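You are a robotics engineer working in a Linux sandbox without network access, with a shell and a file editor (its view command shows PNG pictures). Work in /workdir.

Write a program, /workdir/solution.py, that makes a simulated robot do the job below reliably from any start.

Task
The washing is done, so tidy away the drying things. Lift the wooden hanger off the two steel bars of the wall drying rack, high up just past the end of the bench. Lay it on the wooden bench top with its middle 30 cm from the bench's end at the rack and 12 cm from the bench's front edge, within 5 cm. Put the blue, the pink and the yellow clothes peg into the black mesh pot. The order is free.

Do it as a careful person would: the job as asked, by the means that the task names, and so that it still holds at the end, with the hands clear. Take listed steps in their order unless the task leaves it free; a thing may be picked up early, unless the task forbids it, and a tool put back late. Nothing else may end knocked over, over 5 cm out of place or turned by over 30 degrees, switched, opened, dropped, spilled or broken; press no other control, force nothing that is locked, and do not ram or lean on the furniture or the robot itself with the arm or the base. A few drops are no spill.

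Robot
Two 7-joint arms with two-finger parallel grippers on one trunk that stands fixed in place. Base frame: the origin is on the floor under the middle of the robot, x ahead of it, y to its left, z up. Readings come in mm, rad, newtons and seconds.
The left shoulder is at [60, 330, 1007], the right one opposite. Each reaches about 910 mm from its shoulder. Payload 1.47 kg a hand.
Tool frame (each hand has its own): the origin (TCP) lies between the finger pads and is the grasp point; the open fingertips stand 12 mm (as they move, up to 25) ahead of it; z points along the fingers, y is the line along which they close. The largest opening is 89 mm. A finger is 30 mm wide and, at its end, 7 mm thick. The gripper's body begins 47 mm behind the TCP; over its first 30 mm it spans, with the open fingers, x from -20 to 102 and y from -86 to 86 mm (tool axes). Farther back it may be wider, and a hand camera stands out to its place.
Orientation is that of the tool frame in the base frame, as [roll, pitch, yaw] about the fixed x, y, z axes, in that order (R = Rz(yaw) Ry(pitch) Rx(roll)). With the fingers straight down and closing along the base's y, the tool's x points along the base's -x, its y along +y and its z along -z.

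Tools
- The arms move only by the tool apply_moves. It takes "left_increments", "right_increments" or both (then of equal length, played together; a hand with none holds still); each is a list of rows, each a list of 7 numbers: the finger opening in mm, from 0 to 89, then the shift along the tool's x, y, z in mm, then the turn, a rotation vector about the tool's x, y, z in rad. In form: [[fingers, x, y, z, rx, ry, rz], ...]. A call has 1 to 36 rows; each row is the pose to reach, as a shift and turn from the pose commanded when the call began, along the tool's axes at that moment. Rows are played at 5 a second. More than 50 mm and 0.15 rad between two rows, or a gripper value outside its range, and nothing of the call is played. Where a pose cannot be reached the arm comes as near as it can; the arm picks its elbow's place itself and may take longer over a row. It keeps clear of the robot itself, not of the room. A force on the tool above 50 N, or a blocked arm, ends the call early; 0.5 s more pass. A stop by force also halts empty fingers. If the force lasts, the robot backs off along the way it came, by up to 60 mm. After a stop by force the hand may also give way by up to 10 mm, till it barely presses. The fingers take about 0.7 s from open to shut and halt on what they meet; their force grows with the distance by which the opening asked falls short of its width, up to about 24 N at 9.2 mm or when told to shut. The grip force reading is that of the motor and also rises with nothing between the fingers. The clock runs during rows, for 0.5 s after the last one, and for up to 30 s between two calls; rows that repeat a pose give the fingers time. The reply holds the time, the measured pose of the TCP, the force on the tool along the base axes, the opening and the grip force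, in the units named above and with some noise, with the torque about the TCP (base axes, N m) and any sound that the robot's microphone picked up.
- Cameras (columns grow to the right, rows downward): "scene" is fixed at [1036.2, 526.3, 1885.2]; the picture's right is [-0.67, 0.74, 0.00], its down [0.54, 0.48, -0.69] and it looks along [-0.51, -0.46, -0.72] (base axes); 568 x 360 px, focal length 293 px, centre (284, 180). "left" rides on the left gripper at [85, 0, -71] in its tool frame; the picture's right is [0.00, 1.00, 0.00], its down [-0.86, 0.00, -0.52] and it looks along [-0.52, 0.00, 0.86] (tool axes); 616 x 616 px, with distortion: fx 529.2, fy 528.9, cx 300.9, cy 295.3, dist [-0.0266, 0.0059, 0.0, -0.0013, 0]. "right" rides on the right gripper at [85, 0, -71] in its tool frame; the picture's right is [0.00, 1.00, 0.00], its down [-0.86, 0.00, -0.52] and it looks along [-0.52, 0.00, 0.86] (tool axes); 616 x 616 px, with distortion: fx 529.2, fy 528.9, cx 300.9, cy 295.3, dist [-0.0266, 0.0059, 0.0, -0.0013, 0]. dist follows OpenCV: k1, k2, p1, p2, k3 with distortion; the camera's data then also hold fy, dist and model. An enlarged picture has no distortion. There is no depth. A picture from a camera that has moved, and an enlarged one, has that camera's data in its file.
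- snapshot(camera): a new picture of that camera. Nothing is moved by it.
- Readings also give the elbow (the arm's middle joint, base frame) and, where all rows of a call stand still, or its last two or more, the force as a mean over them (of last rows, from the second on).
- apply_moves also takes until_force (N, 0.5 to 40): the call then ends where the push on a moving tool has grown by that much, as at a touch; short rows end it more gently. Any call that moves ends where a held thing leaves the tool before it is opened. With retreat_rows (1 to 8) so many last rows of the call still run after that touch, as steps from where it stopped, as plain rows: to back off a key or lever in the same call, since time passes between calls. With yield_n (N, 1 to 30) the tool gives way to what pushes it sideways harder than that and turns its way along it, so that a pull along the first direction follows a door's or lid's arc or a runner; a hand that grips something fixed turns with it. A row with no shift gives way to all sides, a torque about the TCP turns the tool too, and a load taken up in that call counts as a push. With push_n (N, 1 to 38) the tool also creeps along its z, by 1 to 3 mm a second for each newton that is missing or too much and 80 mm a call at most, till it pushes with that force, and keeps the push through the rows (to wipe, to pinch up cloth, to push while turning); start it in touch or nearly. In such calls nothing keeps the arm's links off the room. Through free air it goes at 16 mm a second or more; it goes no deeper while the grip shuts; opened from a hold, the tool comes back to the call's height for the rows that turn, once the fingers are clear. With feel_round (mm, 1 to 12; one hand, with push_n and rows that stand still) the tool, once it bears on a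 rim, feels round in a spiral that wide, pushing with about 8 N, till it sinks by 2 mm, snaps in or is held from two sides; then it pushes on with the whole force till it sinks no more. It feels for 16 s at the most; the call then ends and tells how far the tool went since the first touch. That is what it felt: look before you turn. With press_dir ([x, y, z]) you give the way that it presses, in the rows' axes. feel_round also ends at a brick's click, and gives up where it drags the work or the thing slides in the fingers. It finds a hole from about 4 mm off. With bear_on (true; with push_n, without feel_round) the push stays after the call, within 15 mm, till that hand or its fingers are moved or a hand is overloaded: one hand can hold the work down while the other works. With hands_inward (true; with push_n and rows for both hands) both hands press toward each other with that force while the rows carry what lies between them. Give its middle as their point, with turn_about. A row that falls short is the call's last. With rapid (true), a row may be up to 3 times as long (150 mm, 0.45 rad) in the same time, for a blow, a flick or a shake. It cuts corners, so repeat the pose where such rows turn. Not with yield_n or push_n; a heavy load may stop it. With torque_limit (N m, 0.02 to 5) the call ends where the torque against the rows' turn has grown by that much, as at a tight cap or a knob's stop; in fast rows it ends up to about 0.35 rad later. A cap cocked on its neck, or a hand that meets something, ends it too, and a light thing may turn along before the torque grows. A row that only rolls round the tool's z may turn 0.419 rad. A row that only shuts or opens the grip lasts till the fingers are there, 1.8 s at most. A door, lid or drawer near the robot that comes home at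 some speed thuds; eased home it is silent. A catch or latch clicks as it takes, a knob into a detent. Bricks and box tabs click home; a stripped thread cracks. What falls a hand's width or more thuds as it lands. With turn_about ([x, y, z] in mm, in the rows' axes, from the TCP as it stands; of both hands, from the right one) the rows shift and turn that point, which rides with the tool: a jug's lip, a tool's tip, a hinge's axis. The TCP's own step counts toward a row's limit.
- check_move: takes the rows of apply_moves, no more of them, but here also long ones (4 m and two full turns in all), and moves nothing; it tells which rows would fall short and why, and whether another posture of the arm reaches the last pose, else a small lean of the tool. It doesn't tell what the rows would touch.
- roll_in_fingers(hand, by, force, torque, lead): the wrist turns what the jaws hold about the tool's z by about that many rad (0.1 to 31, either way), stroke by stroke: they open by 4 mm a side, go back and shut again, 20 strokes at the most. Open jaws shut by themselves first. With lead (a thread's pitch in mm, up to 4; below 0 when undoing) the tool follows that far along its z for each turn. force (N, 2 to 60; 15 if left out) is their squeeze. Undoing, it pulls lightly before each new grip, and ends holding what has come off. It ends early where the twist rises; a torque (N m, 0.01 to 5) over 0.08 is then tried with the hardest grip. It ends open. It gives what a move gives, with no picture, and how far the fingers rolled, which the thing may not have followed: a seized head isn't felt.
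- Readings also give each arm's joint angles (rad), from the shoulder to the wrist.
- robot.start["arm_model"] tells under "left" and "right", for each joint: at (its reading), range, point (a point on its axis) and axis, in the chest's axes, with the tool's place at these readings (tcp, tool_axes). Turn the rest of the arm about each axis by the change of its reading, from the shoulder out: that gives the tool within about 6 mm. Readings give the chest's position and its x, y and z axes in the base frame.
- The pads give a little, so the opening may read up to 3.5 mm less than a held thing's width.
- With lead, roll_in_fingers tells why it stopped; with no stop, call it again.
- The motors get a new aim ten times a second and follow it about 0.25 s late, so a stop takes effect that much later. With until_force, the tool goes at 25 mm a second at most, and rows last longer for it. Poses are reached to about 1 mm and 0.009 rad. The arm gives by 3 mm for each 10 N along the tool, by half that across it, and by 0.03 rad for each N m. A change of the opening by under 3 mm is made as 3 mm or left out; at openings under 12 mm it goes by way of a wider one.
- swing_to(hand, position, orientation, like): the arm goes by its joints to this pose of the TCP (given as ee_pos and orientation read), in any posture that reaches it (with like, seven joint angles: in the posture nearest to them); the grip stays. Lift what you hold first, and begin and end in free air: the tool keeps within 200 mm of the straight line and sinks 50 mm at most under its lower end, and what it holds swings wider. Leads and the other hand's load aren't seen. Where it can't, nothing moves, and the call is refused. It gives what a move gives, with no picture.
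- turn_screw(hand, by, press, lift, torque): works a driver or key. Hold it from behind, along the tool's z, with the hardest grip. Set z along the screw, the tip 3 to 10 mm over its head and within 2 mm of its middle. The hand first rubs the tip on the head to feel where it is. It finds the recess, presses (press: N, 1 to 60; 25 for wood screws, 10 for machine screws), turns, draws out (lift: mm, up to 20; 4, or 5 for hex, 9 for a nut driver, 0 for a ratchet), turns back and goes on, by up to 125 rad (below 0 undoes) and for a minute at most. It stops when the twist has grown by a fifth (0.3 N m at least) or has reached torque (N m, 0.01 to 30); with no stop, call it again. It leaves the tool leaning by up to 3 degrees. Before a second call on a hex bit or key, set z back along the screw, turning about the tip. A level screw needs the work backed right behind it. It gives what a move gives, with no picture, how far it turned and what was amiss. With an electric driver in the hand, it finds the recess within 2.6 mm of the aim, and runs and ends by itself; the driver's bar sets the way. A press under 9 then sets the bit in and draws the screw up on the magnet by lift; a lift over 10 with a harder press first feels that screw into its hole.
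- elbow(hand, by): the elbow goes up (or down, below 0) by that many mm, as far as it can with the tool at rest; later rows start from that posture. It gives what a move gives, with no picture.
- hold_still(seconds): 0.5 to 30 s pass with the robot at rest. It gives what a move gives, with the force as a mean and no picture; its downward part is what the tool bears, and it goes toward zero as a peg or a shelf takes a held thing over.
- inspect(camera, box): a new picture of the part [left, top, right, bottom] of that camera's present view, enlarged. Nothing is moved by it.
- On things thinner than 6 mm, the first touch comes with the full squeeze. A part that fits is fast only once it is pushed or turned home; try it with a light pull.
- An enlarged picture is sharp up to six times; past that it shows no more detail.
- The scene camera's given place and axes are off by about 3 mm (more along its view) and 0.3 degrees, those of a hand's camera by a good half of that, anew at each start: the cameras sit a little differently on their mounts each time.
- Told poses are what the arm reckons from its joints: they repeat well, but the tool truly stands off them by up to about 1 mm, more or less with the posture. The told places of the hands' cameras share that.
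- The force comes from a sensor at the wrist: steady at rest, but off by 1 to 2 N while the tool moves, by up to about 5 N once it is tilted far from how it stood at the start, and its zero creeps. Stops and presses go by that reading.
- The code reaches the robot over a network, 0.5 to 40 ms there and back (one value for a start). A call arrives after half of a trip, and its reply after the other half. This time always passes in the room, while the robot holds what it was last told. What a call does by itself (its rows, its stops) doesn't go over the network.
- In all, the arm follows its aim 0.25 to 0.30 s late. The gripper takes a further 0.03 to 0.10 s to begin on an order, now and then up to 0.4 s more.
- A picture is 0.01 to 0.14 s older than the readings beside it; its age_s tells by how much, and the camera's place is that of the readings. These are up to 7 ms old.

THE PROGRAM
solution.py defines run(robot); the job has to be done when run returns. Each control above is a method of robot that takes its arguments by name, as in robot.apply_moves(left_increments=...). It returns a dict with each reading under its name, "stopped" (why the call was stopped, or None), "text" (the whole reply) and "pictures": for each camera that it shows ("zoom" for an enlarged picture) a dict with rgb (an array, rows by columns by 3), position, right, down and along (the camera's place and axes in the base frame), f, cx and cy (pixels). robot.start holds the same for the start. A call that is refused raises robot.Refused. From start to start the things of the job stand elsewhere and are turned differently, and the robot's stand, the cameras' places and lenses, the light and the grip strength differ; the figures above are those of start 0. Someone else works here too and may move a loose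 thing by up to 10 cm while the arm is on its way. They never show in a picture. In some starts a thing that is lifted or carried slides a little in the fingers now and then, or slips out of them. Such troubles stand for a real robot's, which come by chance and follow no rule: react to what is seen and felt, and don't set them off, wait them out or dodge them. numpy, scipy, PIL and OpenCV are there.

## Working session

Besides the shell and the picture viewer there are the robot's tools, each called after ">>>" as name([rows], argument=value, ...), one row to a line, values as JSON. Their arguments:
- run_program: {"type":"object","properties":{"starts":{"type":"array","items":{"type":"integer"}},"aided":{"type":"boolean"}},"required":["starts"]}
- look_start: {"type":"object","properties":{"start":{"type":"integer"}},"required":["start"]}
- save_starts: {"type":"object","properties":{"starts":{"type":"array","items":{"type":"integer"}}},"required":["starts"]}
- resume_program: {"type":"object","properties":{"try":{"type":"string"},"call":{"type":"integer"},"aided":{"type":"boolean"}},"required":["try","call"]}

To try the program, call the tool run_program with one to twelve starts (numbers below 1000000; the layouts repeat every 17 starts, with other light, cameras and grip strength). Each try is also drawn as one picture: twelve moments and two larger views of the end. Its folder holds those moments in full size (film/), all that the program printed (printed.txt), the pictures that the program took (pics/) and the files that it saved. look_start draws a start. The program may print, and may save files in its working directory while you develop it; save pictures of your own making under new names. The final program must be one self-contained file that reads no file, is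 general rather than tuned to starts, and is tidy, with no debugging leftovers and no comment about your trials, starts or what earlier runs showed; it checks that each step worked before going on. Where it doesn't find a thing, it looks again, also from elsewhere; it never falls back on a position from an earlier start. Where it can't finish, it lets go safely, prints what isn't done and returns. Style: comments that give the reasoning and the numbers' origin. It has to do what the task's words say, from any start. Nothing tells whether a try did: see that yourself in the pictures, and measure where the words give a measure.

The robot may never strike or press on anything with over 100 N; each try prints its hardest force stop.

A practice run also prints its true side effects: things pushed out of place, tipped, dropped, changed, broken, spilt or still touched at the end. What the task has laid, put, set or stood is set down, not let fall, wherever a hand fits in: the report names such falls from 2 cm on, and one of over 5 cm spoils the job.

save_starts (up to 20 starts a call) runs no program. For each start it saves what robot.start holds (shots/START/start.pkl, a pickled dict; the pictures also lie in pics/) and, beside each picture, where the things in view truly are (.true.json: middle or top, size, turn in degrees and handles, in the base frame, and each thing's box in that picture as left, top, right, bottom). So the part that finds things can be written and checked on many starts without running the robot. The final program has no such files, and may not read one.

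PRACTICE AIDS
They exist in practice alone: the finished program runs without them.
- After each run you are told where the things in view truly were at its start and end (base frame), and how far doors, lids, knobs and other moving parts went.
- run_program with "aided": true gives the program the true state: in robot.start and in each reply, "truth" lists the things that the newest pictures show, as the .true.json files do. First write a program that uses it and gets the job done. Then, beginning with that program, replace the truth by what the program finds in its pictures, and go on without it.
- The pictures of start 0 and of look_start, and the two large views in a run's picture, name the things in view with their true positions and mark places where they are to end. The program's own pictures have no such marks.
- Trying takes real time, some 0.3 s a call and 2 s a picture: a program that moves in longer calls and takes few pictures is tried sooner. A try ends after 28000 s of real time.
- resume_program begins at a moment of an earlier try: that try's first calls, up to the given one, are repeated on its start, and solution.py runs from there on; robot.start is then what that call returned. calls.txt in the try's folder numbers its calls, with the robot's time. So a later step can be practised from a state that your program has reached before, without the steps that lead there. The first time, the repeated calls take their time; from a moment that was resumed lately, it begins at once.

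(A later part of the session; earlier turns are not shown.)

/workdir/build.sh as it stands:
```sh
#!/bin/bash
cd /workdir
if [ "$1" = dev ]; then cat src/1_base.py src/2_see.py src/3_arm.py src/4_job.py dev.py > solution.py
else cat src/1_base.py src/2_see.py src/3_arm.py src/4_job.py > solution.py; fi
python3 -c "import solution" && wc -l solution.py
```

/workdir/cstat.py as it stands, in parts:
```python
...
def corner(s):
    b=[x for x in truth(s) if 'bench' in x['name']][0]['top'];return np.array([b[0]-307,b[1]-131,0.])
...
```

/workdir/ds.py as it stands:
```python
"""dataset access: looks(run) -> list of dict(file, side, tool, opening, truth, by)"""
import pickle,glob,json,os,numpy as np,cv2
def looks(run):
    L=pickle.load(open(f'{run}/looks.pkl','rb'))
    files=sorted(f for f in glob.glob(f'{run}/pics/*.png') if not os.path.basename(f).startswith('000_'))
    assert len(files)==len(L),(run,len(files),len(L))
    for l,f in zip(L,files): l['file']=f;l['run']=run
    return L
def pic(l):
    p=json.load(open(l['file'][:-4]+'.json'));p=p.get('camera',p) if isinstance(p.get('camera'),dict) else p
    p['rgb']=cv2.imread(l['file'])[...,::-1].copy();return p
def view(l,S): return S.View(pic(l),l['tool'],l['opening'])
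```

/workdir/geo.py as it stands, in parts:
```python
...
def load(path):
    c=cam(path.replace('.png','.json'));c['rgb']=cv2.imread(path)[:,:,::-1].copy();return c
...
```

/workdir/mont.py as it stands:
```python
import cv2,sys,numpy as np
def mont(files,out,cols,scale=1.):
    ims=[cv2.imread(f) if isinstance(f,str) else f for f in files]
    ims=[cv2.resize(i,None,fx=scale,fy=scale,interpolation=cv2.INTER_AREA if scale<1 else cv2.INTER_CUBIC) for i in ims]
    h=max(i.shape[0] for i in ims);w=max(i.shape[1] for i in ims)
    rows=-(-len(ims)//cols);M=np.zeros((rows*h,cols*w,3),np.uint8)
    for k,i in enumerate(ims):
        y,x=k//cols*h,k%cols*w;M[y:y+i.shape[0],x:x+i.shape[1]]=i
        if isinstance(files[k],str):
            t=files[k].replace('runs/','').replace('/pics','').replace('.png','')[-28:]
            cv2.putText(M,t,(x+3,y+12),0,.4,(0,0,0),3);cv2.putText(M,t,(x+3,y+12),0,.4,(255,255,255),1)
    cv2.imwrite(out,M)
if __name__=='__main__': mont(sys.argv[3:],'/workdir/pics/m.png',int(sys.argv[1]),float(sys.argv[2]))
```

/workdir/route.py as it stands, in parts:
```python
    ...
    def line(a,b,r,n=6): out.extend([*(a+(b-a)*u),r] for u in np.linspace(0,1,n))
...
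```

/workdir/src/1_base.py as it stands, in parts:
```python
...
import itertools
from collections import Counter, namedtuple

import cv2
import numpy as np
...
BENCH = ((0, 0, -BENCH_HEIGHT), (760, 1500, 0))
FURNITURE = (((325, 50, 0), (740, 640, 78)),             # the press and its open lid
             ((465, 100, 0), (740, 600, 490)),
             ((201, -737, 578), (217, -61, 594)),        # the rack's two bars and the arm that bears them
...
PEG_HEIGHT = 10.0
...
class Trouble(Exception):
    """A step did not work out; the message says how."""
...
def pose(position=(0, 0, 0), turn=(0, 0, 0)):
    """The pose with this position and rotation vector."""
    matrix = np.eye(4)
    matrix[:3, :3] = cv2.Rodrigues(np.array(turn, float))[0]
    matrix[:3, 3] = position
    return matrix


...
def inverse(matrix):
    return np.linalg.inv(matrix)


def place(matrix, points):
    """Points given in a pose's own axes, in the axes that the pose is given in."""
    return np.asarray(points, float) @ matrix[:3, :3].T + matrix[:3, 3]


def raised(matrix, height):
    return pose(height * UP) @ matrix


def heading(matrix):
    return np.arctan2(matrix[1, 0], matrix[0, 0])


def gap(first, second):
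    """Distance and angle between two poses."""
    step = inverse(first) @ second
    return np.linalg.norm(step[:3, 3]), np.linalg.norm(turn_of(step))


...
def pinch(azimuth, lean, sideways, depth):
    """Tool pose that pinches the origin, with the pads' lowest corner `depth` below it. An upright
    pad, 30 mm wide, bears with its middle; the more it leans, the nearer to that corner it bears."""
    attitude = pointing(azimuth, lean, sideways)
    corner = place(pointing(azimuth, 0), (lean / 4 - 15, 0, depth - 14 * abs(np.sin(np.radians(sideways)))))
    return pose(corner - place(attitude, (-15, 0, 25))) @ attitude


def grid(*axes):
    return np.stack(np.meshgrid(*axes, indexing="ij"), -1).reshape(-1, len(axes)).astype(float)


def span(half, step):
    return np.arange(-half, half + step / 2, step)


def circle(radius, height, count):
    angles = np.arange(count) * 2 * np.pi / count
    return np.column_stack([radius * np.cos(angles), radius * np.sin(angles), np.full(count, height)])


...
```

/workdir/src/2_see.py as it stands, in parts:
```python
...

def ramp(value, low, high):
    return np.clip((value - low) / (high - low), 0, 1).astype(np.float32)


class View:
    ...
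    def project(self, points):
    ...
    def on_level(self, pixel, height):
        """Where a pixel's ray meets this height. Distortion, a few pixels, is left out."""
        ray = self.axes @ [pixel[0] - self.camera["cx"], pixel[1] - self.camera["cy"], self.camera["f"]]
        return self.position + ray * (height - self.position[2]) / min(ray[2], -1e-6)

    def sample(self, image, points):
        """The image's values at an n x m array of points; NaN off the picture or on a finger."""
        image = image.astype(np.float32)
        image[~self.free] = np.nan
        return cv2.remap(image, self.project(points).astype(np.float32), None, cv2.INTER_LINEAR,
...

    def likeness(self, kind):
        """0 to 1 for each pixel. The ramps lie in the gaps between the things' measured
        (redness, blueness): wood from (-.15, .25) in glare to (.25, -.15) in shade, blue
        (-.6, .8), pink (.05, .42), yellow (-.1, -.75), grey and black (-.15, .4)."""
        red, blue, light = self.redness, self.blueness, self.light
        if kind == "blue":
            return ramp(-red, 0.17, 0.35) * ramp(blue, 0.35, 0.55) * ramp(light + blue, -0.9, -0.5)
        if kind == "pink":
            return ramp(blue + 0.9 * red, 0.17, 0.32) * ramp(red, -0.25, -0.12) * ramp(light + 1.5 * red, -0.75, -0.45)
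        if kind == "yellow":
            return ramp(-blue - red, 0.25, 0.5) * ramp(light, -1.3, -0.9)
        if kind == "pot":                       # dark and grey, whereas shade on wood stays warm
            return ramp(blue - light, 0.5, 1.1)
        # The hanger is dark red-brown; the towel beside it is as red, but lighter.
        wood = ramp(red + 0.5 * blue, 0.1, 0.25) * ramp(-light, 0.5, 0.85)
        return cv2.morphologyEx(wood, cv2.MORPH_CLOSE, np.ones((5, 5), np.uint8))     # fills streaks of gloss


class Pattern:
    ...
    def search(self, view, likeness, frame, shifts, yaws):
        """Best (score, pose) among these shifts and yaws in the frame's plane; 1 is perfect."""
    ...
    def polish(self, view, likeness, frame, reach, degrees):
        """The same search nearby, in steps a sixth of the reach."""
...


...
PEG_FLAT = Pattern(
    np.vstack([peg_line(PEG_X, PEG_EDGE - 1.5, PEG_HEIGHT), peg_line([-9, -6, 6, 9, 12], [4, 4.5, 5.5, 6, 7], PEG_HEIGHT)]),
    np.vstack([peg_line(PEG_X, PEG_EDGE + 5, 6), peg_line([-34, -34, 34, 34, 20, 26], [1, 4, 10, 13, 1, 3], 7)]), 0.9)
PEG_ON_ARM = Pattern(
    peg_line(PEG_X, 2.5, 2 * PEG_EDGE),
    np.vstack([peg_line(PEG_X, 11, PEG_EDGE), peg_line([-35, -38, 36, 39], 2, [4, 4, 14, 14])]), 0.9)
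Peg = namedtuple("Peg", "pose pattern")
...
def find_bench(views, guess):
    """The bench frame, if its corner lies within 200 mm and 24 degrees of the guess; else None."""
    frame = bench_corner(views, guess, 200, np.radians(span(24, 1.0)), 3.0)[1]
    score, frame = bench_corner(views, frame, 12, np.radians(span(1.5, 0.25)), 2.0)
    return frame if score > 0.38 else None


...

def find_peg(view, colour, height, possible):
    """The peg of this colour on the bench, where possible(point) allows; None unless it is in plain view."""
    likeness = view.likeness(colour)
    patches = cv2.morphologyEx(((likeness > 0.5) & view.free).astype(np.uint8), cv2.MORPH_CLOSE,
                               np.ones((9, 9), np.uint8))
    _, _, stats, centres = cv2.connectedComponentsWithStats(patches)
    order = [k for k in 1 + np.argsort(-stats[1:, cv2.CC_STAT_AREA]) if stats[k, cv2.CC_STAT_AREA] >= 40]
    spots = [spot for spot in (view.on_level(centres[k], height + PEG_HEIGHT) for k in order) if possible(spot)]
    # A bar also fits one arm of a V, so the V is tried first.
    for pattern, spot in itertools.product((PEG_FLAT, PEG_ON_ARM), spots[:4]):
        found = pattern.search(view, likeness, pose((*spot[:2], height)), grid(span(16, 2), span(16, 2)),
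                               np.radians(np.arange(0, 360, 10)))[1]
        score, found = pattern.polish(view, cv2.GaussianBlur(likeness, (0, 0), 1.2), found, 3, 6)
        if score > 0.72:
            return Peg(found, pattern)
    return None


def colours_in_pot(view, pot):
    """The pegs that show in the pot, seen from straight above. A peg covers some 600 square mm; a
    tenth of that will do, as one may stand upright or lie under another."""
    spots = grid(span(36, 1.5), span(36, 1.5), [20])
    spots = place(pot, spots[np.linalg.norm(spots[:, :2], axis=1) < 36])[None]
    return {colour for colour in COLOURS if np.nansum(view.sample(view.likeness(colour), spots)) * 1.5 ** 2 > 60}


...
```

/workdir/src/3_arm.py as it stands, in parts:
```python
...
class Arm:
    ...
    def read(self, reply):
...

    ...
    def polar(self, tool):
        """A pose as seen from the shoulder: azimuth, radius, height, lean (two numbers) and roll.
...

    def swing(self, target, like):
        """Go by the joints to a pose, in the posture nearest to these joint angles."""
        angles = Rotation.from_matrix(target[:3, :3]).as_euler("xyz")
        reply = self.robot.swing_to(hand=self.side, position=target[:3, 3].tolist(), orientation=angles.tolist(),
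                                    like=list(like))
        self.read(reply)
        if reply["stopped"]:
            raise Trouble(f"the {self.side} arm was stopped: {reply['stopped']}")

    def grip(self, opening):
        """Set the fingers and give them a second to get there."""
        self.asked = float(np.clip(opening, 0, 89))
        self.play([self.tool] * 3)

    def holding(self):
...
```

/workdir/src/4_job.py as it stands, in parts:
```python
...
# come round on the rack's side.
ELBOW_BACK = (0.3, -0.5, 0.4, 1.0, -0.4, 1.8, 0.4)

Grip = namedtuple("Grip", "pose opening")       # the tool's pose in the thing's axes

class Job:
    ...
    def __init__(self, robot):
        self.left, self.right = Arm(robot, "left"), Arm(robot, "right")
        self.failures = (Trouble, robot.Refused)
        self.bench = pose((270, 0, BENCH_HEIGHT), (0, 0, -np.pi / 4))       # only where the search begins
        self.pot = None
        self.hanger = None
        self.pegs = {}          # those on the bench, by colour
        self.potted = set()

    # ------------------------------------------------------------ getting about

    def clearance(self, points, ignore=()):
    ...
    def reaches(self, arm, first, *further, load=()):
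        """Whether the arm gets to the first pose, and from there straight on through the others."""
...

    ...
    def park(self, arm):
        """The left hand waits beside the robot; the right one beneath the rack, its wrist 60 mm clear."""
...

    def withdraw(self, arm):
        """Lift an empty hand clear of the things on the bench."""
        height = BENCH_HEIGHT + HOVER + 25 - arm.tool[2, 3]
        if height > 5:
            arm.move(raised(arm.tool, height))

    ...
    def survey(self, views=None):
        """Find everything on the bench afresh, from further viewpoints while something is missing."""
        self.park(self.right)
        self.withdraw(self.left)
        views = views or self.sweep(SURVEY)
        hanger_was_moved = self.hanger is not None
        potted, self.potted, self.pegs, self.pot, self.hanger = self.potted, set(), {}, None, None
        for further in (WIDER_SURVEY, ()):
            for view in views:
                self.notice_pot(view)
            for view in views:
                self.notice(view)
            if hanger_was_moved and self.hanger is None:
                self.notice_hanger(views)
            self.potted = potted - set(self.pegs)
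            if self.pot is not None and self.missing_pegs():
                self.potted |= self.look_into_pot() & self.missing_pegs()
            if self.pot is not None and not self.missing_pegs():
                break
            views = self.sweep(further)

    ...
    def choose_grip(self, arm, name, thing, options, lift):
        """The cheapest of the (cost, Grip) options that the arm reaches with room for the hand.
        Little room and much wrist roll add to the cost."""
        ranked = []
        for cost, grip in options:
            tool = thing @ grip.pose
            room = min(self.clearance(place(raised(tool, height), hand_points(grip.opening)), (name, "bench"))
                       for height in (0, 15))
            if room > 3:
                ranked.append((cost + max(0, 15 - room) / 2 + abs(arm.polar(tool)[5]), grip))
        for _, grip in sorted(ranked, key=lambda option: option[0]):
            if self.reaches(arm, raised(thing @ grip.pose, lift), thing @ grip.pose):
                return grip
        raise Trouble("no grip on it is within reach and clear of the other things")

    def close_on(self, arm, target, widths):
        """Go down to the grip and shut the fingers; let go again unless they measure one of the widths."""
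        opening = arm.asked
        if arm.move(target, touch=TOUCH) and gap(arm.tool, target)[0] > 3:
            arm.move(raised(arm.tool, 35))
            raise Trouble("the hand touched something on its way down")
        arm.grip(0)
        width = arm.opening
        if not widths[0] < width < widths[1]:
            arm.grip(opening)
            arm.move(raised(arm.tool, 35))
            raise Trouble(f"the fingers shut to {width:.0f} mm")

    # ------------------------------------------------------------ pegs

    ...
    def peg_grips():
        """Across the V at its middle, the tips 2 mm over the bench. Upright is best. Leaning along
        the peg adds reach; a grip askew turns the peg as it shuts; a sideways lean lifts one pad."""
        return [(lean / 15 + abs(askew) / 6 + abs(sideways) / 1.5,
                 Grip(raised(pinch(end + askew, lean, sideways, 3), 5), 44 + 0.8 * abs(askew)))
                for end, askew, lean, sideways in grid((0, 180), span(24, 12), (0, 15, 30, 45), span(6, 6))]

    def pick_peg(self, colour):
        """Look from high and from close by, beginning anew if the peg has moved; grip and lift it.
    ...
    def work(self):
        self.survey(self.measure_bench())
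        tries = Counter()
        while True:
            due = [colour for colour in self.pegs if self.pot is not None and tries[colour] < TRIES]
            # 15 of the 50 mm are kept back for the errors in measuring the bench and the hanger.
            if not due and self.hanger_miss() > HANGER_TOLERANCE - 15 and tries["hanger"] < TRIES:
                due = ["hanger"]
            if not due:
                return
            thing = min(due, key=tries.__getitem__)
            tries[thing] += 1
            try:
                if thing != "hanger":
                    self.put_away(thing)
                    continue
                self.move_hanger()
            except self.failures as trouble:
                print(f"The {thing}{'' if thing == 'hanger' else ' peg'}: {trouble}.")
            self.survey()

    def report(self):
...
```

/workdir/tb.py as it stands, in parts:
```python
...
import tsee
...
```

```bash
cd /workdir
cat > pc.py <<'EOF'
"""colour samples of every flat peg on the bench in every left view"""
import ds,solution as S,cv2,numpy as np,glob,pickle,sys
rows=[]
for run in sorted(sum([glob.glob(f'runs/{a}_*') for a in sys.argv[1:]],[])):
    for l in ds.looks(run):
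        if l['side']!='left' or not l['truth']: continue
        v=None
        pot=[t for t in l['truth'] if t['name']=='pen pot']
        for t in l['truth']:
            if t['name']!='clothes peg' or abs(t['centre'][2]-855)>1.5 or t['tilt']>3: continue
            v=v or ds.view(l,S)
            P=S.pose((*t['centre'][:2],850),(0,0,np.radians(t['yaw'])))
            img=np.dstack([v.redness,v.blueness,v.light])
            # align by contrast
            n=S.PEG_FLAT.count;best=None
            offs=S.grid(S.span(5,1),S.span(5,1),[0])
            val=v.sample(img,offs[:,None]+S.place(P,S.PEG_FLAT.points))
            if np.isnan(val).any(): continue
            c=np.linalg.norm(val[:,:n,:2].mean(1)-val[:,n:,:2].mean(1),axis=1);k=c.argmax()
            ring=v.sample(img,S.place(P,S.circle(45,0,40))[None])[0]
            rows.append(dict(file=l['file'],by=l['by'][0],inside=val[k,:n],outside=val[k,n:],ring=np.nanmedian(ring,0),at=t['centre'],pose=S.pose(offs[k])@P))
pickle.dump(rows,open('pc.pkl','wb'));print(len(rows))
EOF
python3 pc.py 009 010 && cat > pcp.py <<'EOF'
import pickle,numpy as np,cv2
R=pickle.load(open('pc.pkl','rb'))
def canvas():
    im=np.full((600,600,3),255,np.uint8)
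    for t in np.arange(-1.5,1.51,.25):
        p=int(300+t*200);c=(150,150,150) if abs(t)<1e-6 else (230,230,230);cv2.line(im,(p,0),(p,599),c);cv2.line(im,(0,p),(599,p),c)
    return im
A,B=canvas(),canvas()
for r in R:
    d=np.median(r['inside'],0)-r['ring']
    col=(255,0,0) if d[0]<-.1 and d[1]>0 and d[0]+.4*d[1]<0 else (200,0,200) if d[1]>-.1 else (0,170,220)
    for im,base in ((A,0*r['ring']),(B,r['ring'])):
        for p in r['outside']-base: im[np.clip(int(300-p[1]*200),0,599),np.clip(int(300+p[0]*200),0,599)]=(0,0,0)
        for p in r['inside']-base: im[np.clip(int(300-p[1]*200),0,599),np.clip(int(300+p[0]*200),0,599)]=col
cv2.imwrite('pics/m.png',np.hstack([A,B]))
EOF
python3 pcp.py
```

```text
Traceback (most recent call last):
  File "/workdir/pc.py", line 5, in <module>
    for l in ds.looks(run):
             ~~~~~~~~^^^^^
  File "/workdir/ds.py", line 4, in looks
    L=pickle.load(open(f'{run}/looks.pkl','rb'))
                  ~~~~^^^^^^^^^^^^^^^^^^^^^^^^^
FileNotFoundError: [Errno 2] No such file or directory: 'runs/009_start0/looks.pkl'
python3.13: can't open file '/workdir/pcp.py': [Errno 2] No such file or directory
```

View /workdir/pics/m.png

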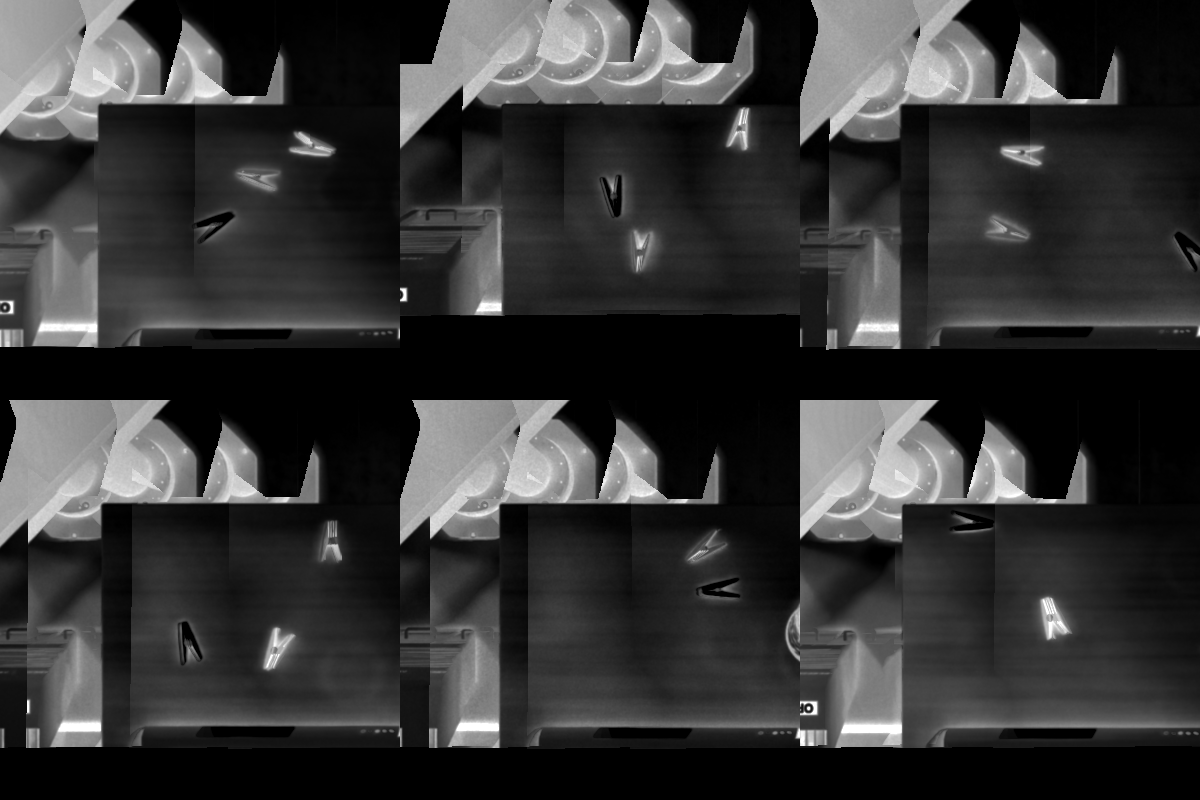

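```bash
cd /workdir && python3 pc.py 010 ; cat > pcp.py <<'EOF'
import pickle,numpy as np,cv2
R=pickle.load(open('pc.pkl','rb'))
def canvas():
    im=np.full((600,600,3),255,np.uint8)
    for t in np.arange(-1.5,1.51,.25):
        p=int(300+t*200);c=(150,150,150) if abs(t)<1e-6 else (230,230,230);cv2.line(im,(p,0),(p,599),c);cv2.line(im,(0,p),(599,p),c)
    return im
A,B=canvas(),canvas()
for r in R:
    d=np.median(r['inside'],0)-r['ring']
    col=(255,0,0) if d[0]<-.1 and d[1]>0 else (200,0,200) if d[1]>-.1 else (0,170,220)
    for im,base in ((A,0*r['ring']),(B,r['ring'])):
        for p in r['outside']-base: im[np.clip(int(300-p[1]*200),0,599),np.clip(int(300+p[0]*200),0,599)]=(0,0,0)
        for p in r['inside']-base: im[np.clip(int(300-p[1]*200),0,599),np.clip(int(300+p[0]*200),0,599)]=col
cv2.imwrite('pics/m.png',np.hstack([A,B]))
EOF
python3 pcp.py
```

```text
202
```

View /workdir/pics/m.png

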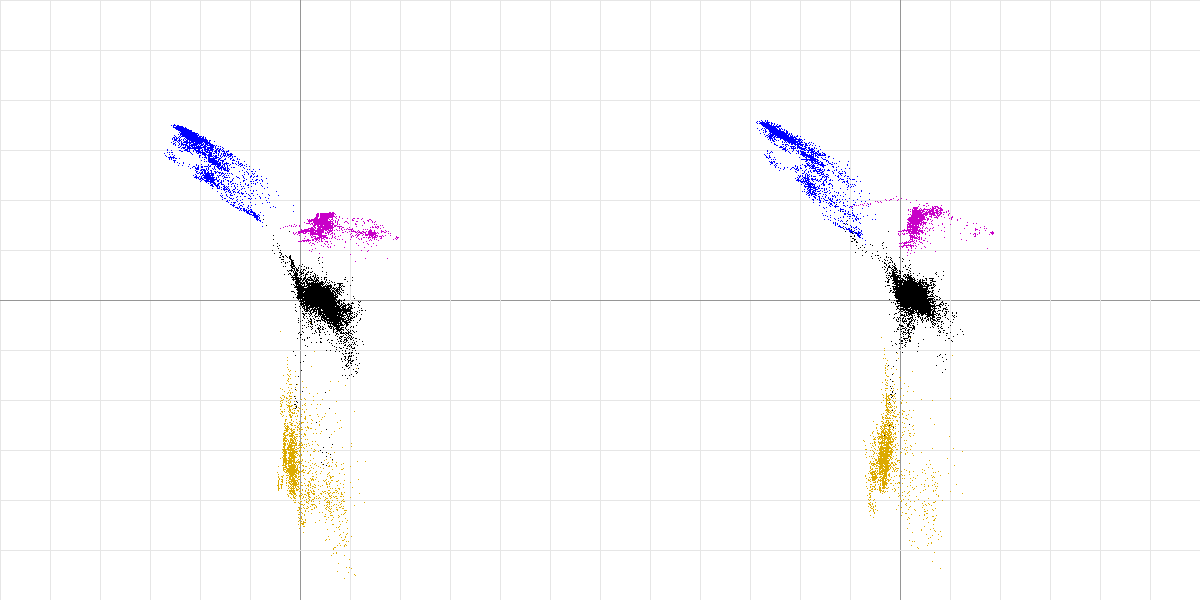

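```bash
cd /workdir && cat > tp.py <<'EOF'
"""peg finder recall / false alarms over recorded looks"""
import ds,solution as S,cv2,numpy as np,glob,pickle,sys,time
from cstat import corner
from multiprocessing import Pool
cv2.setNumThreads(1)
def one(run):
    s=int(run.split('start')[1])%17;B=S.pose(corner(s)+850*S.UP,(0,0,-np.pi/4))@S.pose((5,0,0));out=[];n=0;errs=[]
    for l in ds.looks(run):
        if l['side']!='left' or not l['truth'] or l['by'][0] not in('look_down','pick_peg'): continue
        v=ds.view(l,S);pot=[t['centre'] for t in l['truth'] if t['name']=='pen pot']
        def poss(p):
            x,y,_=S.place(S.inverse(B),p)
            return -25<x<325 and -25<y<900 and not(pot and np.linalg.norm(p[:2]-pot[0][:2])<40)
        T=[t for t in l['truth'] if t['name']=='clothes peg' and t['centre'][2]<868 and poss(np.array(t['centre']))]
        found={c:S.find_peg(v,c,850,poss) for c in S.COLOURS};found={c:p for c,p in found.items() if p}
        for t in T:
            P=S.pose((*t['centre'][:2],850),(0,0,np.radians(t['yaw'])))
            vis=not np.isnan(v.sample(v.light,S.place(P,S.PEG_FLAT.points)[None])).any()
            m=[c for c,p in found.items() if np.linalg.norm(p.pose[:2,3]-P[:2,3])<14]
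            if not m:
                if vis: out.append(f"MISS {l['file']} {l['by'][0]} {t['centre']} px{v.project(P[:3,3]).round()}")
                continue
            n+=1
            if len(m)>1: out.append(f"TWICE {l['file']} {m}")
            p=found.pop(m[0]);e=S.inverse(P)@p.pose
            if (p.pattern is not S.PEG_FLAT)!=(t['centre'][2]>856.5): out.append(f"PATTERN {l['file']} {m} {t['centre']} vis{vis}")
            elif l['by'][0]=='pick_peg': errs.append((*e[:2,3],np.degrees(S.heading(e))))
            elif np.linalg.norm(e[:2,3])>8 or abs(S.heading(e))>.15: out.append(f"OFF {l['file']} {m} {e[:2,3].round(1)} {np.degrees(S.heading(e)):.0f}")
        for c,p in found.items(): out.append(f"FALSE {l['file']} {c} {p.pose[:2,3].round()} {'flat' if p.pattern is S.PEG_FLAT else 'arm'}")
    return out,n,errs
if __name__=='__main__':
    runs=sorted(sum([glob.glob(f'runs/{a}_*') for a in sys.argv[1:]],[]));t=time.time()
    R=Pool(2).map(one,runs,1)
    for o,n,e in R:
        for x in o: print(x.replace('runs/','').replace('/pics',''))
    E=np.array(sum([r[2] for r in R],[]));print('hits',sum(r[1] for r in R),'err mean',E.mean(0).round(1),'max',np.abs(E).max(0).round(1),f't{time.time()-t:.0f}')
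EOF
python3 tp.py 010
```

```text
MISS 010_start16/017_left.png pick_peg [553.0, 156.0, 855.0] px[304. 198.]
MISS 010_start16/075_left.png pick_peg [553.0, 156.0, 855.0] px[304. 198.]
MISS 010_start16/087_left.png pick_peg [553.0, 156.0, 855.0] px[304. 204.]
PATTERN 010_start16/089_left.png ['blue'] [553.0, 156.0, 855.0] visFalse
MISS 010_start16/098_left.png pick_peg [553.0, 156.0, 855.0] px[301. 195.]
PATTERN 010_start16/101_left.png ['blue'] [553.0, 156.0, 855.0] visFalse
MISS 010_start16/110_left.png pick_peg [553.0, 156.0, 855.0] px[305. 200.]
PATTERN 010_start16/112_left.png ['blue'] [553.0, 156.0, 855.0] visFalse
MISS 010_start16/121_left.png pick_peg [553.0, 156.0, 855.0] px[306. 198.]
PATTERN 010_start5/039_left.png ['pink'] [791.0, 230.0, 855.0] visTrue
FALSE 010_start5/060_left.png blue [727. 354.] arm
FALSE 010_start5/062_left.png blue [801. 268.] arm
FALSE 010_start5/065_left.png blue [629. 157.] arm
FALSE 010_start5/067_left.png blue [495.   2.] arm
PATTERN 010_start5/078_left.png ['pink'] [791.0, 230.0, 855.0] visTrue
FALSE 010_start5/083_left.png blue [1025.  322.] arm
PATTERN 010_start5/102_left.png ['pink'] [791.0, 230.0, 855.0] visTrue
PATTERN 010_start5/128_left.png ['pink'] [791.0, 230.0, 855.0] visTrue
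FALSE 010_start5/133_left.png blue [1026.  321.] arm
PATTERN 010_start5/155_left.png ['pink'] [791.0, 230.0, 855.0] visTrue
FALSE 010_start5/159_left.png blue [1025.  320.] arm
PATTERN 010_start5/185_left.png ['pink'] [791.0, 230.0, 855.0] visTrue
PATTERN 010_start5/210_left.png ['pink'] [791.0, 230.0, 855.0] visTrue
FALSE 010_start5/214_left.png blue [1025.  321.] arm
PATTERN 010_start5/235_left.png ['pink'] [791.0, 230.0, 855.0] visTrue
FALSE 010_start5/240_left.png blue [1026.  320.] arm
hits 241 err mean [-0.4  0.3 -0.1] max [4.  2.5 1. ] t29
```

```bash
cd /workdir && cat > t3.py <<'EOF'
import ds,solution as S,cv2,numpy as np,sys
from mont import mont
ims=[];lk=[]
for a in sys.argv[1:]:
    r,n,c=a.split(':');l=[l for l in ds.looks('runs/'+r) if f'/{int(n):03d}_' in l['file']][0];v=ds.view(l,S)
    ims.append(l['file']);lk.append(cv2.cvtColor((v.likeness(c)*255*(.3+.7*v.free)).astype(np.uint8),cv2.COLOR_GRAY2BGR))
mont(ims+lk,'pics/m.png',len(ims),min(1,2.4/len(ims)))
EOF
python3 t3.py 010_start16:17:blue 010_start5:39:pink 010_start5:83:blue 010_start16:89:blue
```

```text
(no output)
```

View /workdir/pics/m.png

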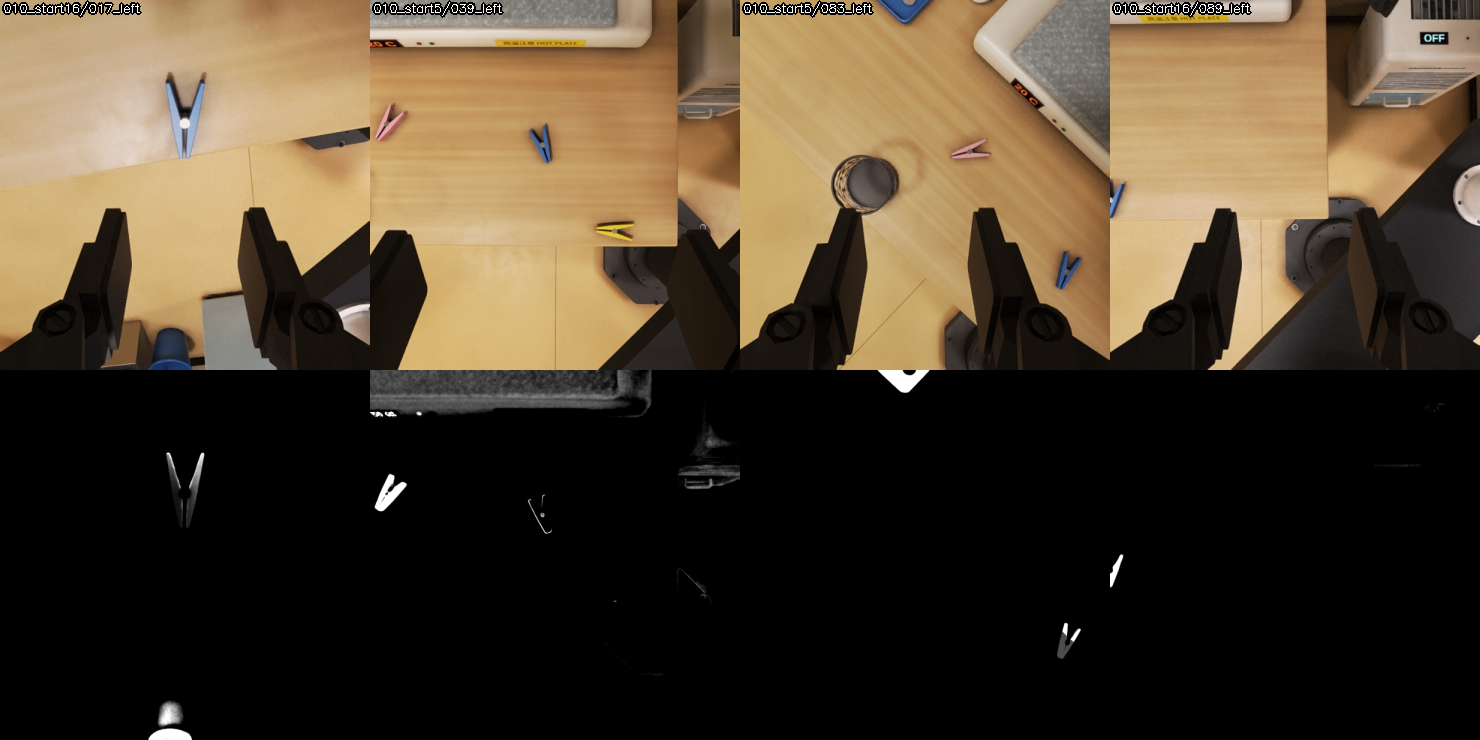

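```bash
cd /workdir && python3 - <<'EOF'
p='src/2_see.py';s=open(p).read()
old=s[s.index('    def likeness(self, kind):'):s.index('        if kind == "blue":')]
new='''    def without_glare(self):
        """Redness and blueness as they would be without the lamp's reflection. It washes all that lies
        level out toward white, by a share that the wood nearby tells."""
        wood = (self.free & (self.light > -0.4) & (np.abs(self.blueness - 0.1) < 0.2)).astype(np.float32)
        nearby = cv2.blur(wood * self.blueness, (61, 61)) / (cv2.blur(wood, (61, 61)) + 0.02)
        share = np.clip(nearby / WHITE[1], 0, 0.65)
        return [(value - share * white) / (1 - share) for value, white in zip((self.redness, self.blueness), WHITE)]

    def likeness(self, kind, glare=False):
        """0 to 1 for each pixel. The ramps lie in the gaps between the things' measured (redness,
        blueness): wood from (0, 0) to (.25, -.15) in shade, blue (-.6, .8), pink (.1, .4), yellow (-.1, -.75)."""
        red, blue = self.without_glare() if glare else (self.redness, self.blueness)
        light = self.light
'''
s=s.replace(old,new)
s=s.replace('''def ramp(value''','''WHITE = (-0.14, 0.35)       # redness and blueness of white, grey and black, measured against the wood


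def ramp(value''')
a=s.index('def find_peg');b=s.index('def colours_in_pot')
s=s[:a]+'''def find_peg(view, colour, height, possible):
    """The peg of this colour on the bench, where possible(point) allows; None unless it is in plain view."""
    likeness = view.likeness(colour, glare=True)
    patches = cv2.morphologyEx(((likeness > 0.5) & view.free).astype(np.uint8), cv2.MORPH_CLOSE,
                               np.ones((9, 9), np.uint8))
    _, _, stats, centres = cv2.connectedComponentsWithStats(patches)
    whole = (stats[:, :2] > 0).all(1) & (stats[:, :2] + stats[:, 2:4] < patches.shape[::-1]).all(1)
    spots = [view.on_level(centres[k], height + PEG_HEIGHT) for k in np.argsort(-stats[:, 4])
             if whole[k] and stats[k, 4] >= 40]
    for spot in [spot for spot in spots if possible(spot)][:4]:
        matches = []
        # A bar also fits one arm of a V, so it has to fit clearly better than the V does.
        for pattern, handicap in ((PEG_FLAT, 0), (PEG_ON_ARM, 0.15)):
            found = pattern.search(view, likeness, pose((*spot[:2], height)), grid(span(16, 2), span(16, 2)),
                                   np.radians(np.arange(0, 360, 10)))[1]
            score, found = pattern.polish(view, cv2.GaussianBlur(likeness, (0, 0), 1.2), found, 3, 6)
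            matches.append((score - handicap, Peg(found, pattern)))
        score, peg = max(matches, key=lambda match: match[0])
        if score > 0.6:
            return peg
    return None


'''+s[b:]
s=s.replace("return frame if score > 0.38 else None","return frame if score > 0.3 else None")
open(p,'w').write(s)
EOF
./build.sh && python3 tp.py 010
```

```text
1123 solution.py
OFF 010_start5/039_left.png ['pink'] [-10.5   5.5] -0
FALSE 010_start5/062_left.png blue [801. 268.] arm
FALSE 010_start5/065_left.png blue [629. 157.] arm
FALSE 010_start5/067_left.png blue [489.  13.] arm
MISS 010_start5/078_left.png look_down [791.0, 230.0, 855.0] px[ 32. 208.]
MISS 010_start5/102_left.png look_down [791.0, 230.0, 855.0] px[ 31. 208.]
MISS 010_start5/155_left.png look_down [791.0, 230.0, 855.0] px[ 33. 208.]
MISS 010_start5/235_left.png look_down [791.0, 230.0, 855.0] px[ 33. 206.]
hits 230 err mean [-0.1 -0.  -0.1] max [3.5 2.6 1. ] t37
```

```bash
cd /workdir && python3 - <<'EOF'
def sub(p,old,new):
    s=open(p).read();assert s.count(old)==1,(p,old,s.count(old));open(p,'w').write(s.replace(old,new))
sub('src/1_base.py','''FURNITURE = (((325, 50, 0), (740, 640, 78)),             # the press and its open lid
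''','''FURNITURE = (((325, 50, 0), (740, 640, 67)),             # the press, its dial and its open lid
             ((400, 60, 0), (740, 130, 78)),
''')
s=open('src/3_arm.py').read();a=s.index('    def swing(');b=s.index('    def grip(')
open('src/3_arm.py','w').write(s[:a]+'''    def swing(self, target, like):
        """Go by the joints to a pose, in the posture nearest to these joint angles. The robot does not
        find a way each time; the arm then stays as it is."""
        angles = Rotation.from_matrix(target[:3, :3]).as_euler("xyz")
        for _ in range(5):
            with suppress(self.robot.Refused):
                reply = self.robot.swing_to(hand=self.side, position=target[:3, 3].tolist(),
                                            orientation=angles.tolist(), like=list(like))
                self.read(reply)
                if reply["stopped"]:
                    raise Trouble(f"the {self.side} arm was stopped: {reply['stopped']}")
                return

'''+s[b:])
sub('src/1_base.py','from collections import Counter, namedtuple\n','from collections import Counter, namedtuple\nfrom contextlib import suppress\n')
J='src/4_job.py'
sub(J,'''ELBOW_BACK = (0.3, -0.5, 0.4, 1.0, -0.4, 1.8, 0.4)
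''','''ELBOW_BACK = (0.3, -0.5, 0.4, 1.0, -0.4, 1.8, 0.4)
ELBOW_UP = (-0.7, -0.2, 0.0, 1.55, 0.0, 1.75, 0.0)      # the left arm where it waits, all in one plane
''')
sub(J,'''        self.potted = set()

    # ---''','''        self.potted = set()
        self.tried = []         # the tool's pose for each grip that was begun

    # ---''')
sub(J,'''    def withdraw(self, arm):''','''    def unwind(self):
        """Over many moves the left upper arm creeps round its own axis, toward the joints' limits."""
        if abs(self.left.joints[2]) > 1.1:
            self.park(self.left)
            self.left.swing(self.left.tool, ELBOW_UP)

    def withdraw(self, arm):''')
sub(J,'''        self.withdraw(self.left)
        views = views or''','''        self.withdraw(self.left)
        self.unwind()
        views = views or''')
sub(J,'''        Little room and much wrist roll add to the cost."""''','''        Little room and much wrist roll add to the cost, and so does having been tried in vain."""''')
sub(J,'''                ranked.append((cost + max(0, 15 - room) / 2 + abs(arm.polar(tool)[5]), grip))
        for _, grip in sorted(ranked, key=lambda option: option[0]):
            if self.reaches(arm, raised(thing @ grip.pose, lift), thing @ grip.pose):
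                return grip''','''                in_vain = sum(np.less(gap(tool, earlier), (20, 0.45)).all() for earlier in self.tried)
                ranked.append((cost + max(0, 15 - room) / 2 + abs(arm.polar(tool)[5]) + 2 * in_vain, grip))
        for _, grip in sorted(ranked, key=lambda option: option[0]):
            if self.reaches(arm, raised(thing @ grip.pose, lift), thing @ grip.pose):
                self.tried.append(thing @ grip.pose)
                return grip''')
sub(J,'''        the peg adds reach; a grip askew turns the peg as it shuts; a sideways lean lifts one pad."""
        return [(lean / 15 + abs(askew) / 6 + abs(sideways) / 1.5,
                 Grip(raised(pinch(end + askew, lean, sideways, 3), 5), 44 + 0.8 * abs(askew)))
                for end, askew, lean, sideways in grid((0, 180), span(24, 12), (0, 15, 30, 45), span(6, 6))]''',
'''        the peg adds reach; a grip askew turns the peg as it shuts; a sideways lean lifts one pad.
        A slight lean toward the handles is left out: the pads' lower edges would ride up on the V."""
        ends_and_leans = ((0, 0), (0, 42), (180, 0), (180, 14), (180, 28), (180, 42))
        return [(lean / 15 + abs(askew) / 6 + abs(sideways) / 1.5,
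                 Grip(raised(pinch(end + askew, lean, sideways, 3), 5), 44 + 0.8 * abs(askew)))
                for end, lean in ends_and_leans for askew, sideways in grid(span(24, 12), span(6, 6))]''')
EOF
./build.sh; cat dry.py
```

```text
1142 solution.py
import sys,pickle,time,glob
exec(''.join(open(f).read() for f in sorted(glob.glob('src/*.py'))))
from cstat import truth,corner
np.set_printoptions(precision=2,suppress=True,linewidth=200)
class R:
    class Refused(Exception): pass
def play(self,path,touch=None):
    q=self.follow(path,self.joints)
    if q is None: raise Trouble('short')
    qs=np.array([self.joints]+q);self.jump=max(getattr(self,'jump',0),np.abs(np.diff(qs,axis=0)).max())
    self.joints=q[-1];self.tool=path[-1];self.opening=self.asked if self.asked else 24;return False
Arm.play=play
def mk(s):
    r=R();r.start=pickle.load(open(f'shots/{s}/start.pkl','rb'));return Job(r)
def reach(a): p=a.chain(a.joints)[1];return round(np.linalg.norm(p[4]-p[1]))
if __name__=='__main__':
 Arm.look=lambda s:None
 for s in map(int,sys.argv[1:]):
  j=mk(s);T=truth(s);t0=time.time();L,Rt=j.left,j.right;o=f'{s:2d}'
  try:
    o+=f' views{len(j.sweep(SURVEY))}';j.bench=pose(corner(s)+850*UP,(0,0,-np.pi/4));j.park(Rt)
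    j.pot=pose([t for t in T if t['name']=='pen pot'][0]['centre'][:2]+[850])
    j.pegs={c:Peg(pose(t['centre'][:2]+[850],(0,0,np.radians(t['yaw']))),PEG_FLAT) for c,t in zip(COLOURS,[t for t in T if t['name']=='clothes peg'])}
    for c in COLOURS:
        G=j.peg_grips();g=j.choose_grip(L,c,j.pegs[c].pose,G,HOVER);cost=[k for k,x in G if x is g][0];p=j.pegs.pop(c);t=p.pose@g.pose
        j.go(L,raised(t,HOVER));L.move(t);L.opening=24;L.asked=0;L.move(raised(t,HOVER))
        ol=PEG_FLAT.points[:PEG_FLAT.count]*(1.07,1.1,1);load=place(inverse(g.pose),np.vstack([ol,ol*(1,1,0)]))
        for lean in (0,10,20,30,40):
            tg,d=j.in_pot(load,lean)
            if j.reaches(L,raised(tg,d+70),tg,load=[load]):break
        else: o+=' POTFAIL'
        j.go(L,raised(tg,d+70),[load]);j.look_down(j.pot[:3,3],300);o+=f' [c{cost:.0f} l{lean} d{d}]'
    j.park(L);v=j.bench@pose(RACK_MIDDLE+(-150,-15,95))@pointing(13,60);j.go(Rt,v);o+=f' look r{reach(Rt)} {Rt.joints}'
    H=j.hanger=j.bench@pose((334.5,-153,594),(np.radians(-9.7),0,0));G=j.hanger_grips(47,12);g=j.choose_grip(Rt,'hanger',H,G,40);cost=[k for k,x in G if x is g][0]
    t=H@g.pose;Rt.asked=54;j.go(Rt,raised(t,40));o+=f' grip c{cost:.1f} r{reach(Rt)}';Rt.move(t);o+=f' room{j.clearance(Rt.links(Rt.joints))-55:.0f}';Rt.move(raised(t,40));j.hanger=None;held=inverse(g.pose)
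    o+=f' load{j.room(Rt,Rt.tool,Rt.joints,[place(held,HANGER_POINTS)]):.0f}'
    lp=j.laying_pose(Rt,held);e=inverse(j.bench)@lp@held;o+=f' lay {e[:3,3].round()} {np.degrees(heading(e)):.0f}'
    j.go(Rt,raised(lp,HOVER),[place(held,HANGER_POINTS)]);Rt.move(lp);o+=f' q6 {Rt.joints[5]:.2f}';j.hanger=lp@held;Rt.asked=54;j.withdraw(Rt);j.park(Rt);o+=f' views{len(j.sweep(SURVEY+WIDER_SURVEY))}'
  except Trouble as e: o+=f' TROUBLE {e}'
  print(o,f'jump {L.jump:.2f} {getattr(Rt,"jump",0):.2f} t{time.time()-t0:.0f}')
```

```bash
cd /workdir && cat > ed.py <<'EOF'
def sub(p,old,new):
    s=open(p).read();assert s.count(old)==1,(p,old,s.count(old));open(p,'w').write(s.replace(old,new))
def between(p,a,b,new):
    s=open(p).read();i=s.index(a);j=s.index(b,i);open(p,'w').write(s[:i]+new+s[j:])
B,E,A,J='src/1_base.py','src/2_see.py','src/3_arm.py','src/4_job.py'
EOF
python3 - <<'EOF'
from ed import *
sub(J,'''        self.tried = []         # the tool's pose for each grip that was begun
''','''        self.begun, self.in_vain = [], []       # tool poses: the grip under way, and those that came to nothing
''')
sub(J,"for earlier in self.tried)","for earlier in self.in_vain)")
sub(J,"self.tried.append(thing @ grip.pose)","self.begun = [thing @ grip.pose]")
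sub(J,'''            raise Trouble(f"the fingers shut to {width:.0f} mm")
''','''            raise Trouble(f"the fingers shut to {width:.0f} mm")
        self.begun = []
''')
sub(J,''' else ' peg'}: {trouble}.")
''',''' else ' peg'}: {trouble}.")
                self.begun, self.in_vain = [], self.in_vain + self.begun
''')
EOF
sed -i 's/j.park(L);v=j.bench@pose(RACK_MIDDLE+(-150,-15,95))@pointing(13,60);j.go(Rt,v)/j.park(L);v=j.bench@pose(RACK_MIDDLE+(-150,-15,95))@pointing(13,60);j.go(Rt,j.in_lane(Rt.tool));Rt.tool=j.in_lane(v);Rt.joints=Rt.follow([Rt.tool]*3,np.array(ELBOW_BACK))[-1];j.go(Rt,v)/' dry.py
(python3 dry.py 0 1 2 3 4 5 6 7 8 > d1.txt &  python3 dry.py 9 10 11 12 13 14 15 16 > d2.txt; wait; cat d1.txt d2.txt | cut -c1-220); ./build.sh dev
```

```text
 0 views4 [c0 l0 d34] [c0 l0 d34] [c0 l0 d34] look r625 [-0.13 -0.46  0.6   0.95 -0.64  1.88  0.63] grip c0.0 r639 room58 load40 lay [120. 300.  10.] 90 q6 0.46 views9 jump 0.19 0.25 t2
 1 views4 [c0 l10 d36] [c0 l10 d36] [c0 l10 d36] look r636 [-0.38 -0.33  0.9   0.8  -0.68  1.9   0.67] grip c0.9 r621 room43 load40 lay [120. 300.  10.] 90 q6 0.49 views9 jump 0.19 0.18 t3
 2 views4 [c0 l0 d34] [c0 l0 d34] [c3 l10 d44] look r625 [-0.13 -0.46  0.6   0.95 -0.64  1.88  0.63] grip c0.0 r639 room58 load40 lay [120. 300.  10.] 90 q6 0.46 views9 jump 0.26 0.25 t2
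 3 views4 [c1 l20 d34] [c0 l20 d36] [c3 l20 d44] look r625 [-0.13 -0.46  0.6   0.95 -0.64  1.88  0.63] grip c0.0 r639 room58 load40 lay [120. 300.  10.] 66 q6 -0.42 views9 jump 0.44 0.36 t2
 4 views4 [c0 l10 d36] [c1 l10 d42] [c0 l10 d36] look r625 [-0.13 -0.46  0.6   0.95 -0.64  1.88  0.63] grip c0.0 r639 room58 load40 lay [120. 300.  10.] 72 q6 0.06 views9 jump 0.19 0.39 t2
 5 views4 [c0 l10 d36] TROUBLE no grip on it is within reach and clear of the other things jump 0.19 0.09 t1
 6 views4 [c0 l10 d36] [c0 l10 d36] [c0 l10 d36] look r616 [-0.03 -0.57  0.44  1.04 -0.61  1.87  0.56] grip c0.0 r631 room58 load40 lay [120. 300.  10.] 90 q6 0.54 views9 jump 0.19 0.21 t2
 7 views4 [c0 l20 d36] [c0 l20 d36] [c0 l20 d36] look r617 [-0.03 -0.57  0.44  1.04 -0.61  1.87  0.56] grip c0.0 r631 room58 load40 lay [120. 300.  10.] 84 q6 0.43 views9 jump 0.19 0.21 t2
 8 views4 [c0 l30 d36] [c0 l30 d32] [c0 l30 d32] look r625 [-0.13 -0.46  0.6   0.95 -0.64  1.88  0.63] grip c0.0 r639 room58 load40 lay [120. 300.  10.] 90 q6 0.46 views9 jump 0.19 0.25 t3
 9 views4 [c0 l10 d36] [c0 l10 d36] [c1 l10 d42] look r617 [-0.03 -0.56  0.44  1.04 -0.61  1.87  0.56] grip c0.0 r632 room58 load40 lay [120. 300.  10.] 84 q6 0.43 views9 jump 0.25 0.21 t2
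10 views4 [c0 l10 d36] [c0 l10 d36] [c3 l10 d44] look r625 [-0.13 -0.46  0.6   0.95 -0.64  1.88  0.63] grip c0.0 r639 room58 load40 lay [120. 300.  10.] 72 q6 0.06 views9 jump 0.19 0.39 t2
11 views4 [c0 l10 d36] [c0 l10 d36] [c0 l10 d36] look r625 [-0.13 -0.46  0.6   0.95 -0.65  1.88  0.63] grip c0.0 r639 room58 load40 lay [120. 300.  10.] 78 q6 0.20 views9 jump 0.19 0.26 t2
12 views4 [c0 l0 d34] [c0 l0 d34] [c0 l0 d34] look r625 [-0.13 -0.46  0.6   0.95 -0.65  1.88  0.63] grip c0.0 r639 room58 load40 lay [120. 300.  10.] 90 q6 0.46 views9 jump 0.19 0.25 t2
13 views4 [c0 l0 d34] [c0 l0 d34] [c0 l0 d34] look r617 [-0.03 -0.56  0.44  1.04 -0.61  1.87  0.56] grip c0.0 r632 room58 load40 lay [120. 300.  10.] 90 q6 0.54 views9 jump 0.19 0.21 t2
14 views4 [c0 l0 d34] [c0 l0 d34] [c1 l0 d44] look r617 [-0.03 -0.56  0.44  1.04 -0.61  1.87  0.56] grip c0.0 r632 room58 load40 lay [120. 300.  10.] 90 q6 0.54 views9 jump 0.19 0.21 t2
15 views4 [c0 l0 d34] [c1 l10 d42] [c0 l0 d34] look r625 [-0.13 -0.46  0.6   0.95 -0.65  1.88  0.63] grip c0.0 r640 room58 load40 lay [120. 300.  10.] 90 q6 0.46 views9 jump 0.19 0.25 t2
16 views4 [c0 l10 d36] [c1 l10 d42] [c0 l10 d36] look r608 [ 0.05 -0.55  0.31  1.12 -0.63  1.77  0.54] grip c0.0 r631 room58 load40 lay [120. 300.  10.] 90 q6 0.64 views9 jump 0.19 0.21 t2
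1209 solution.py
```

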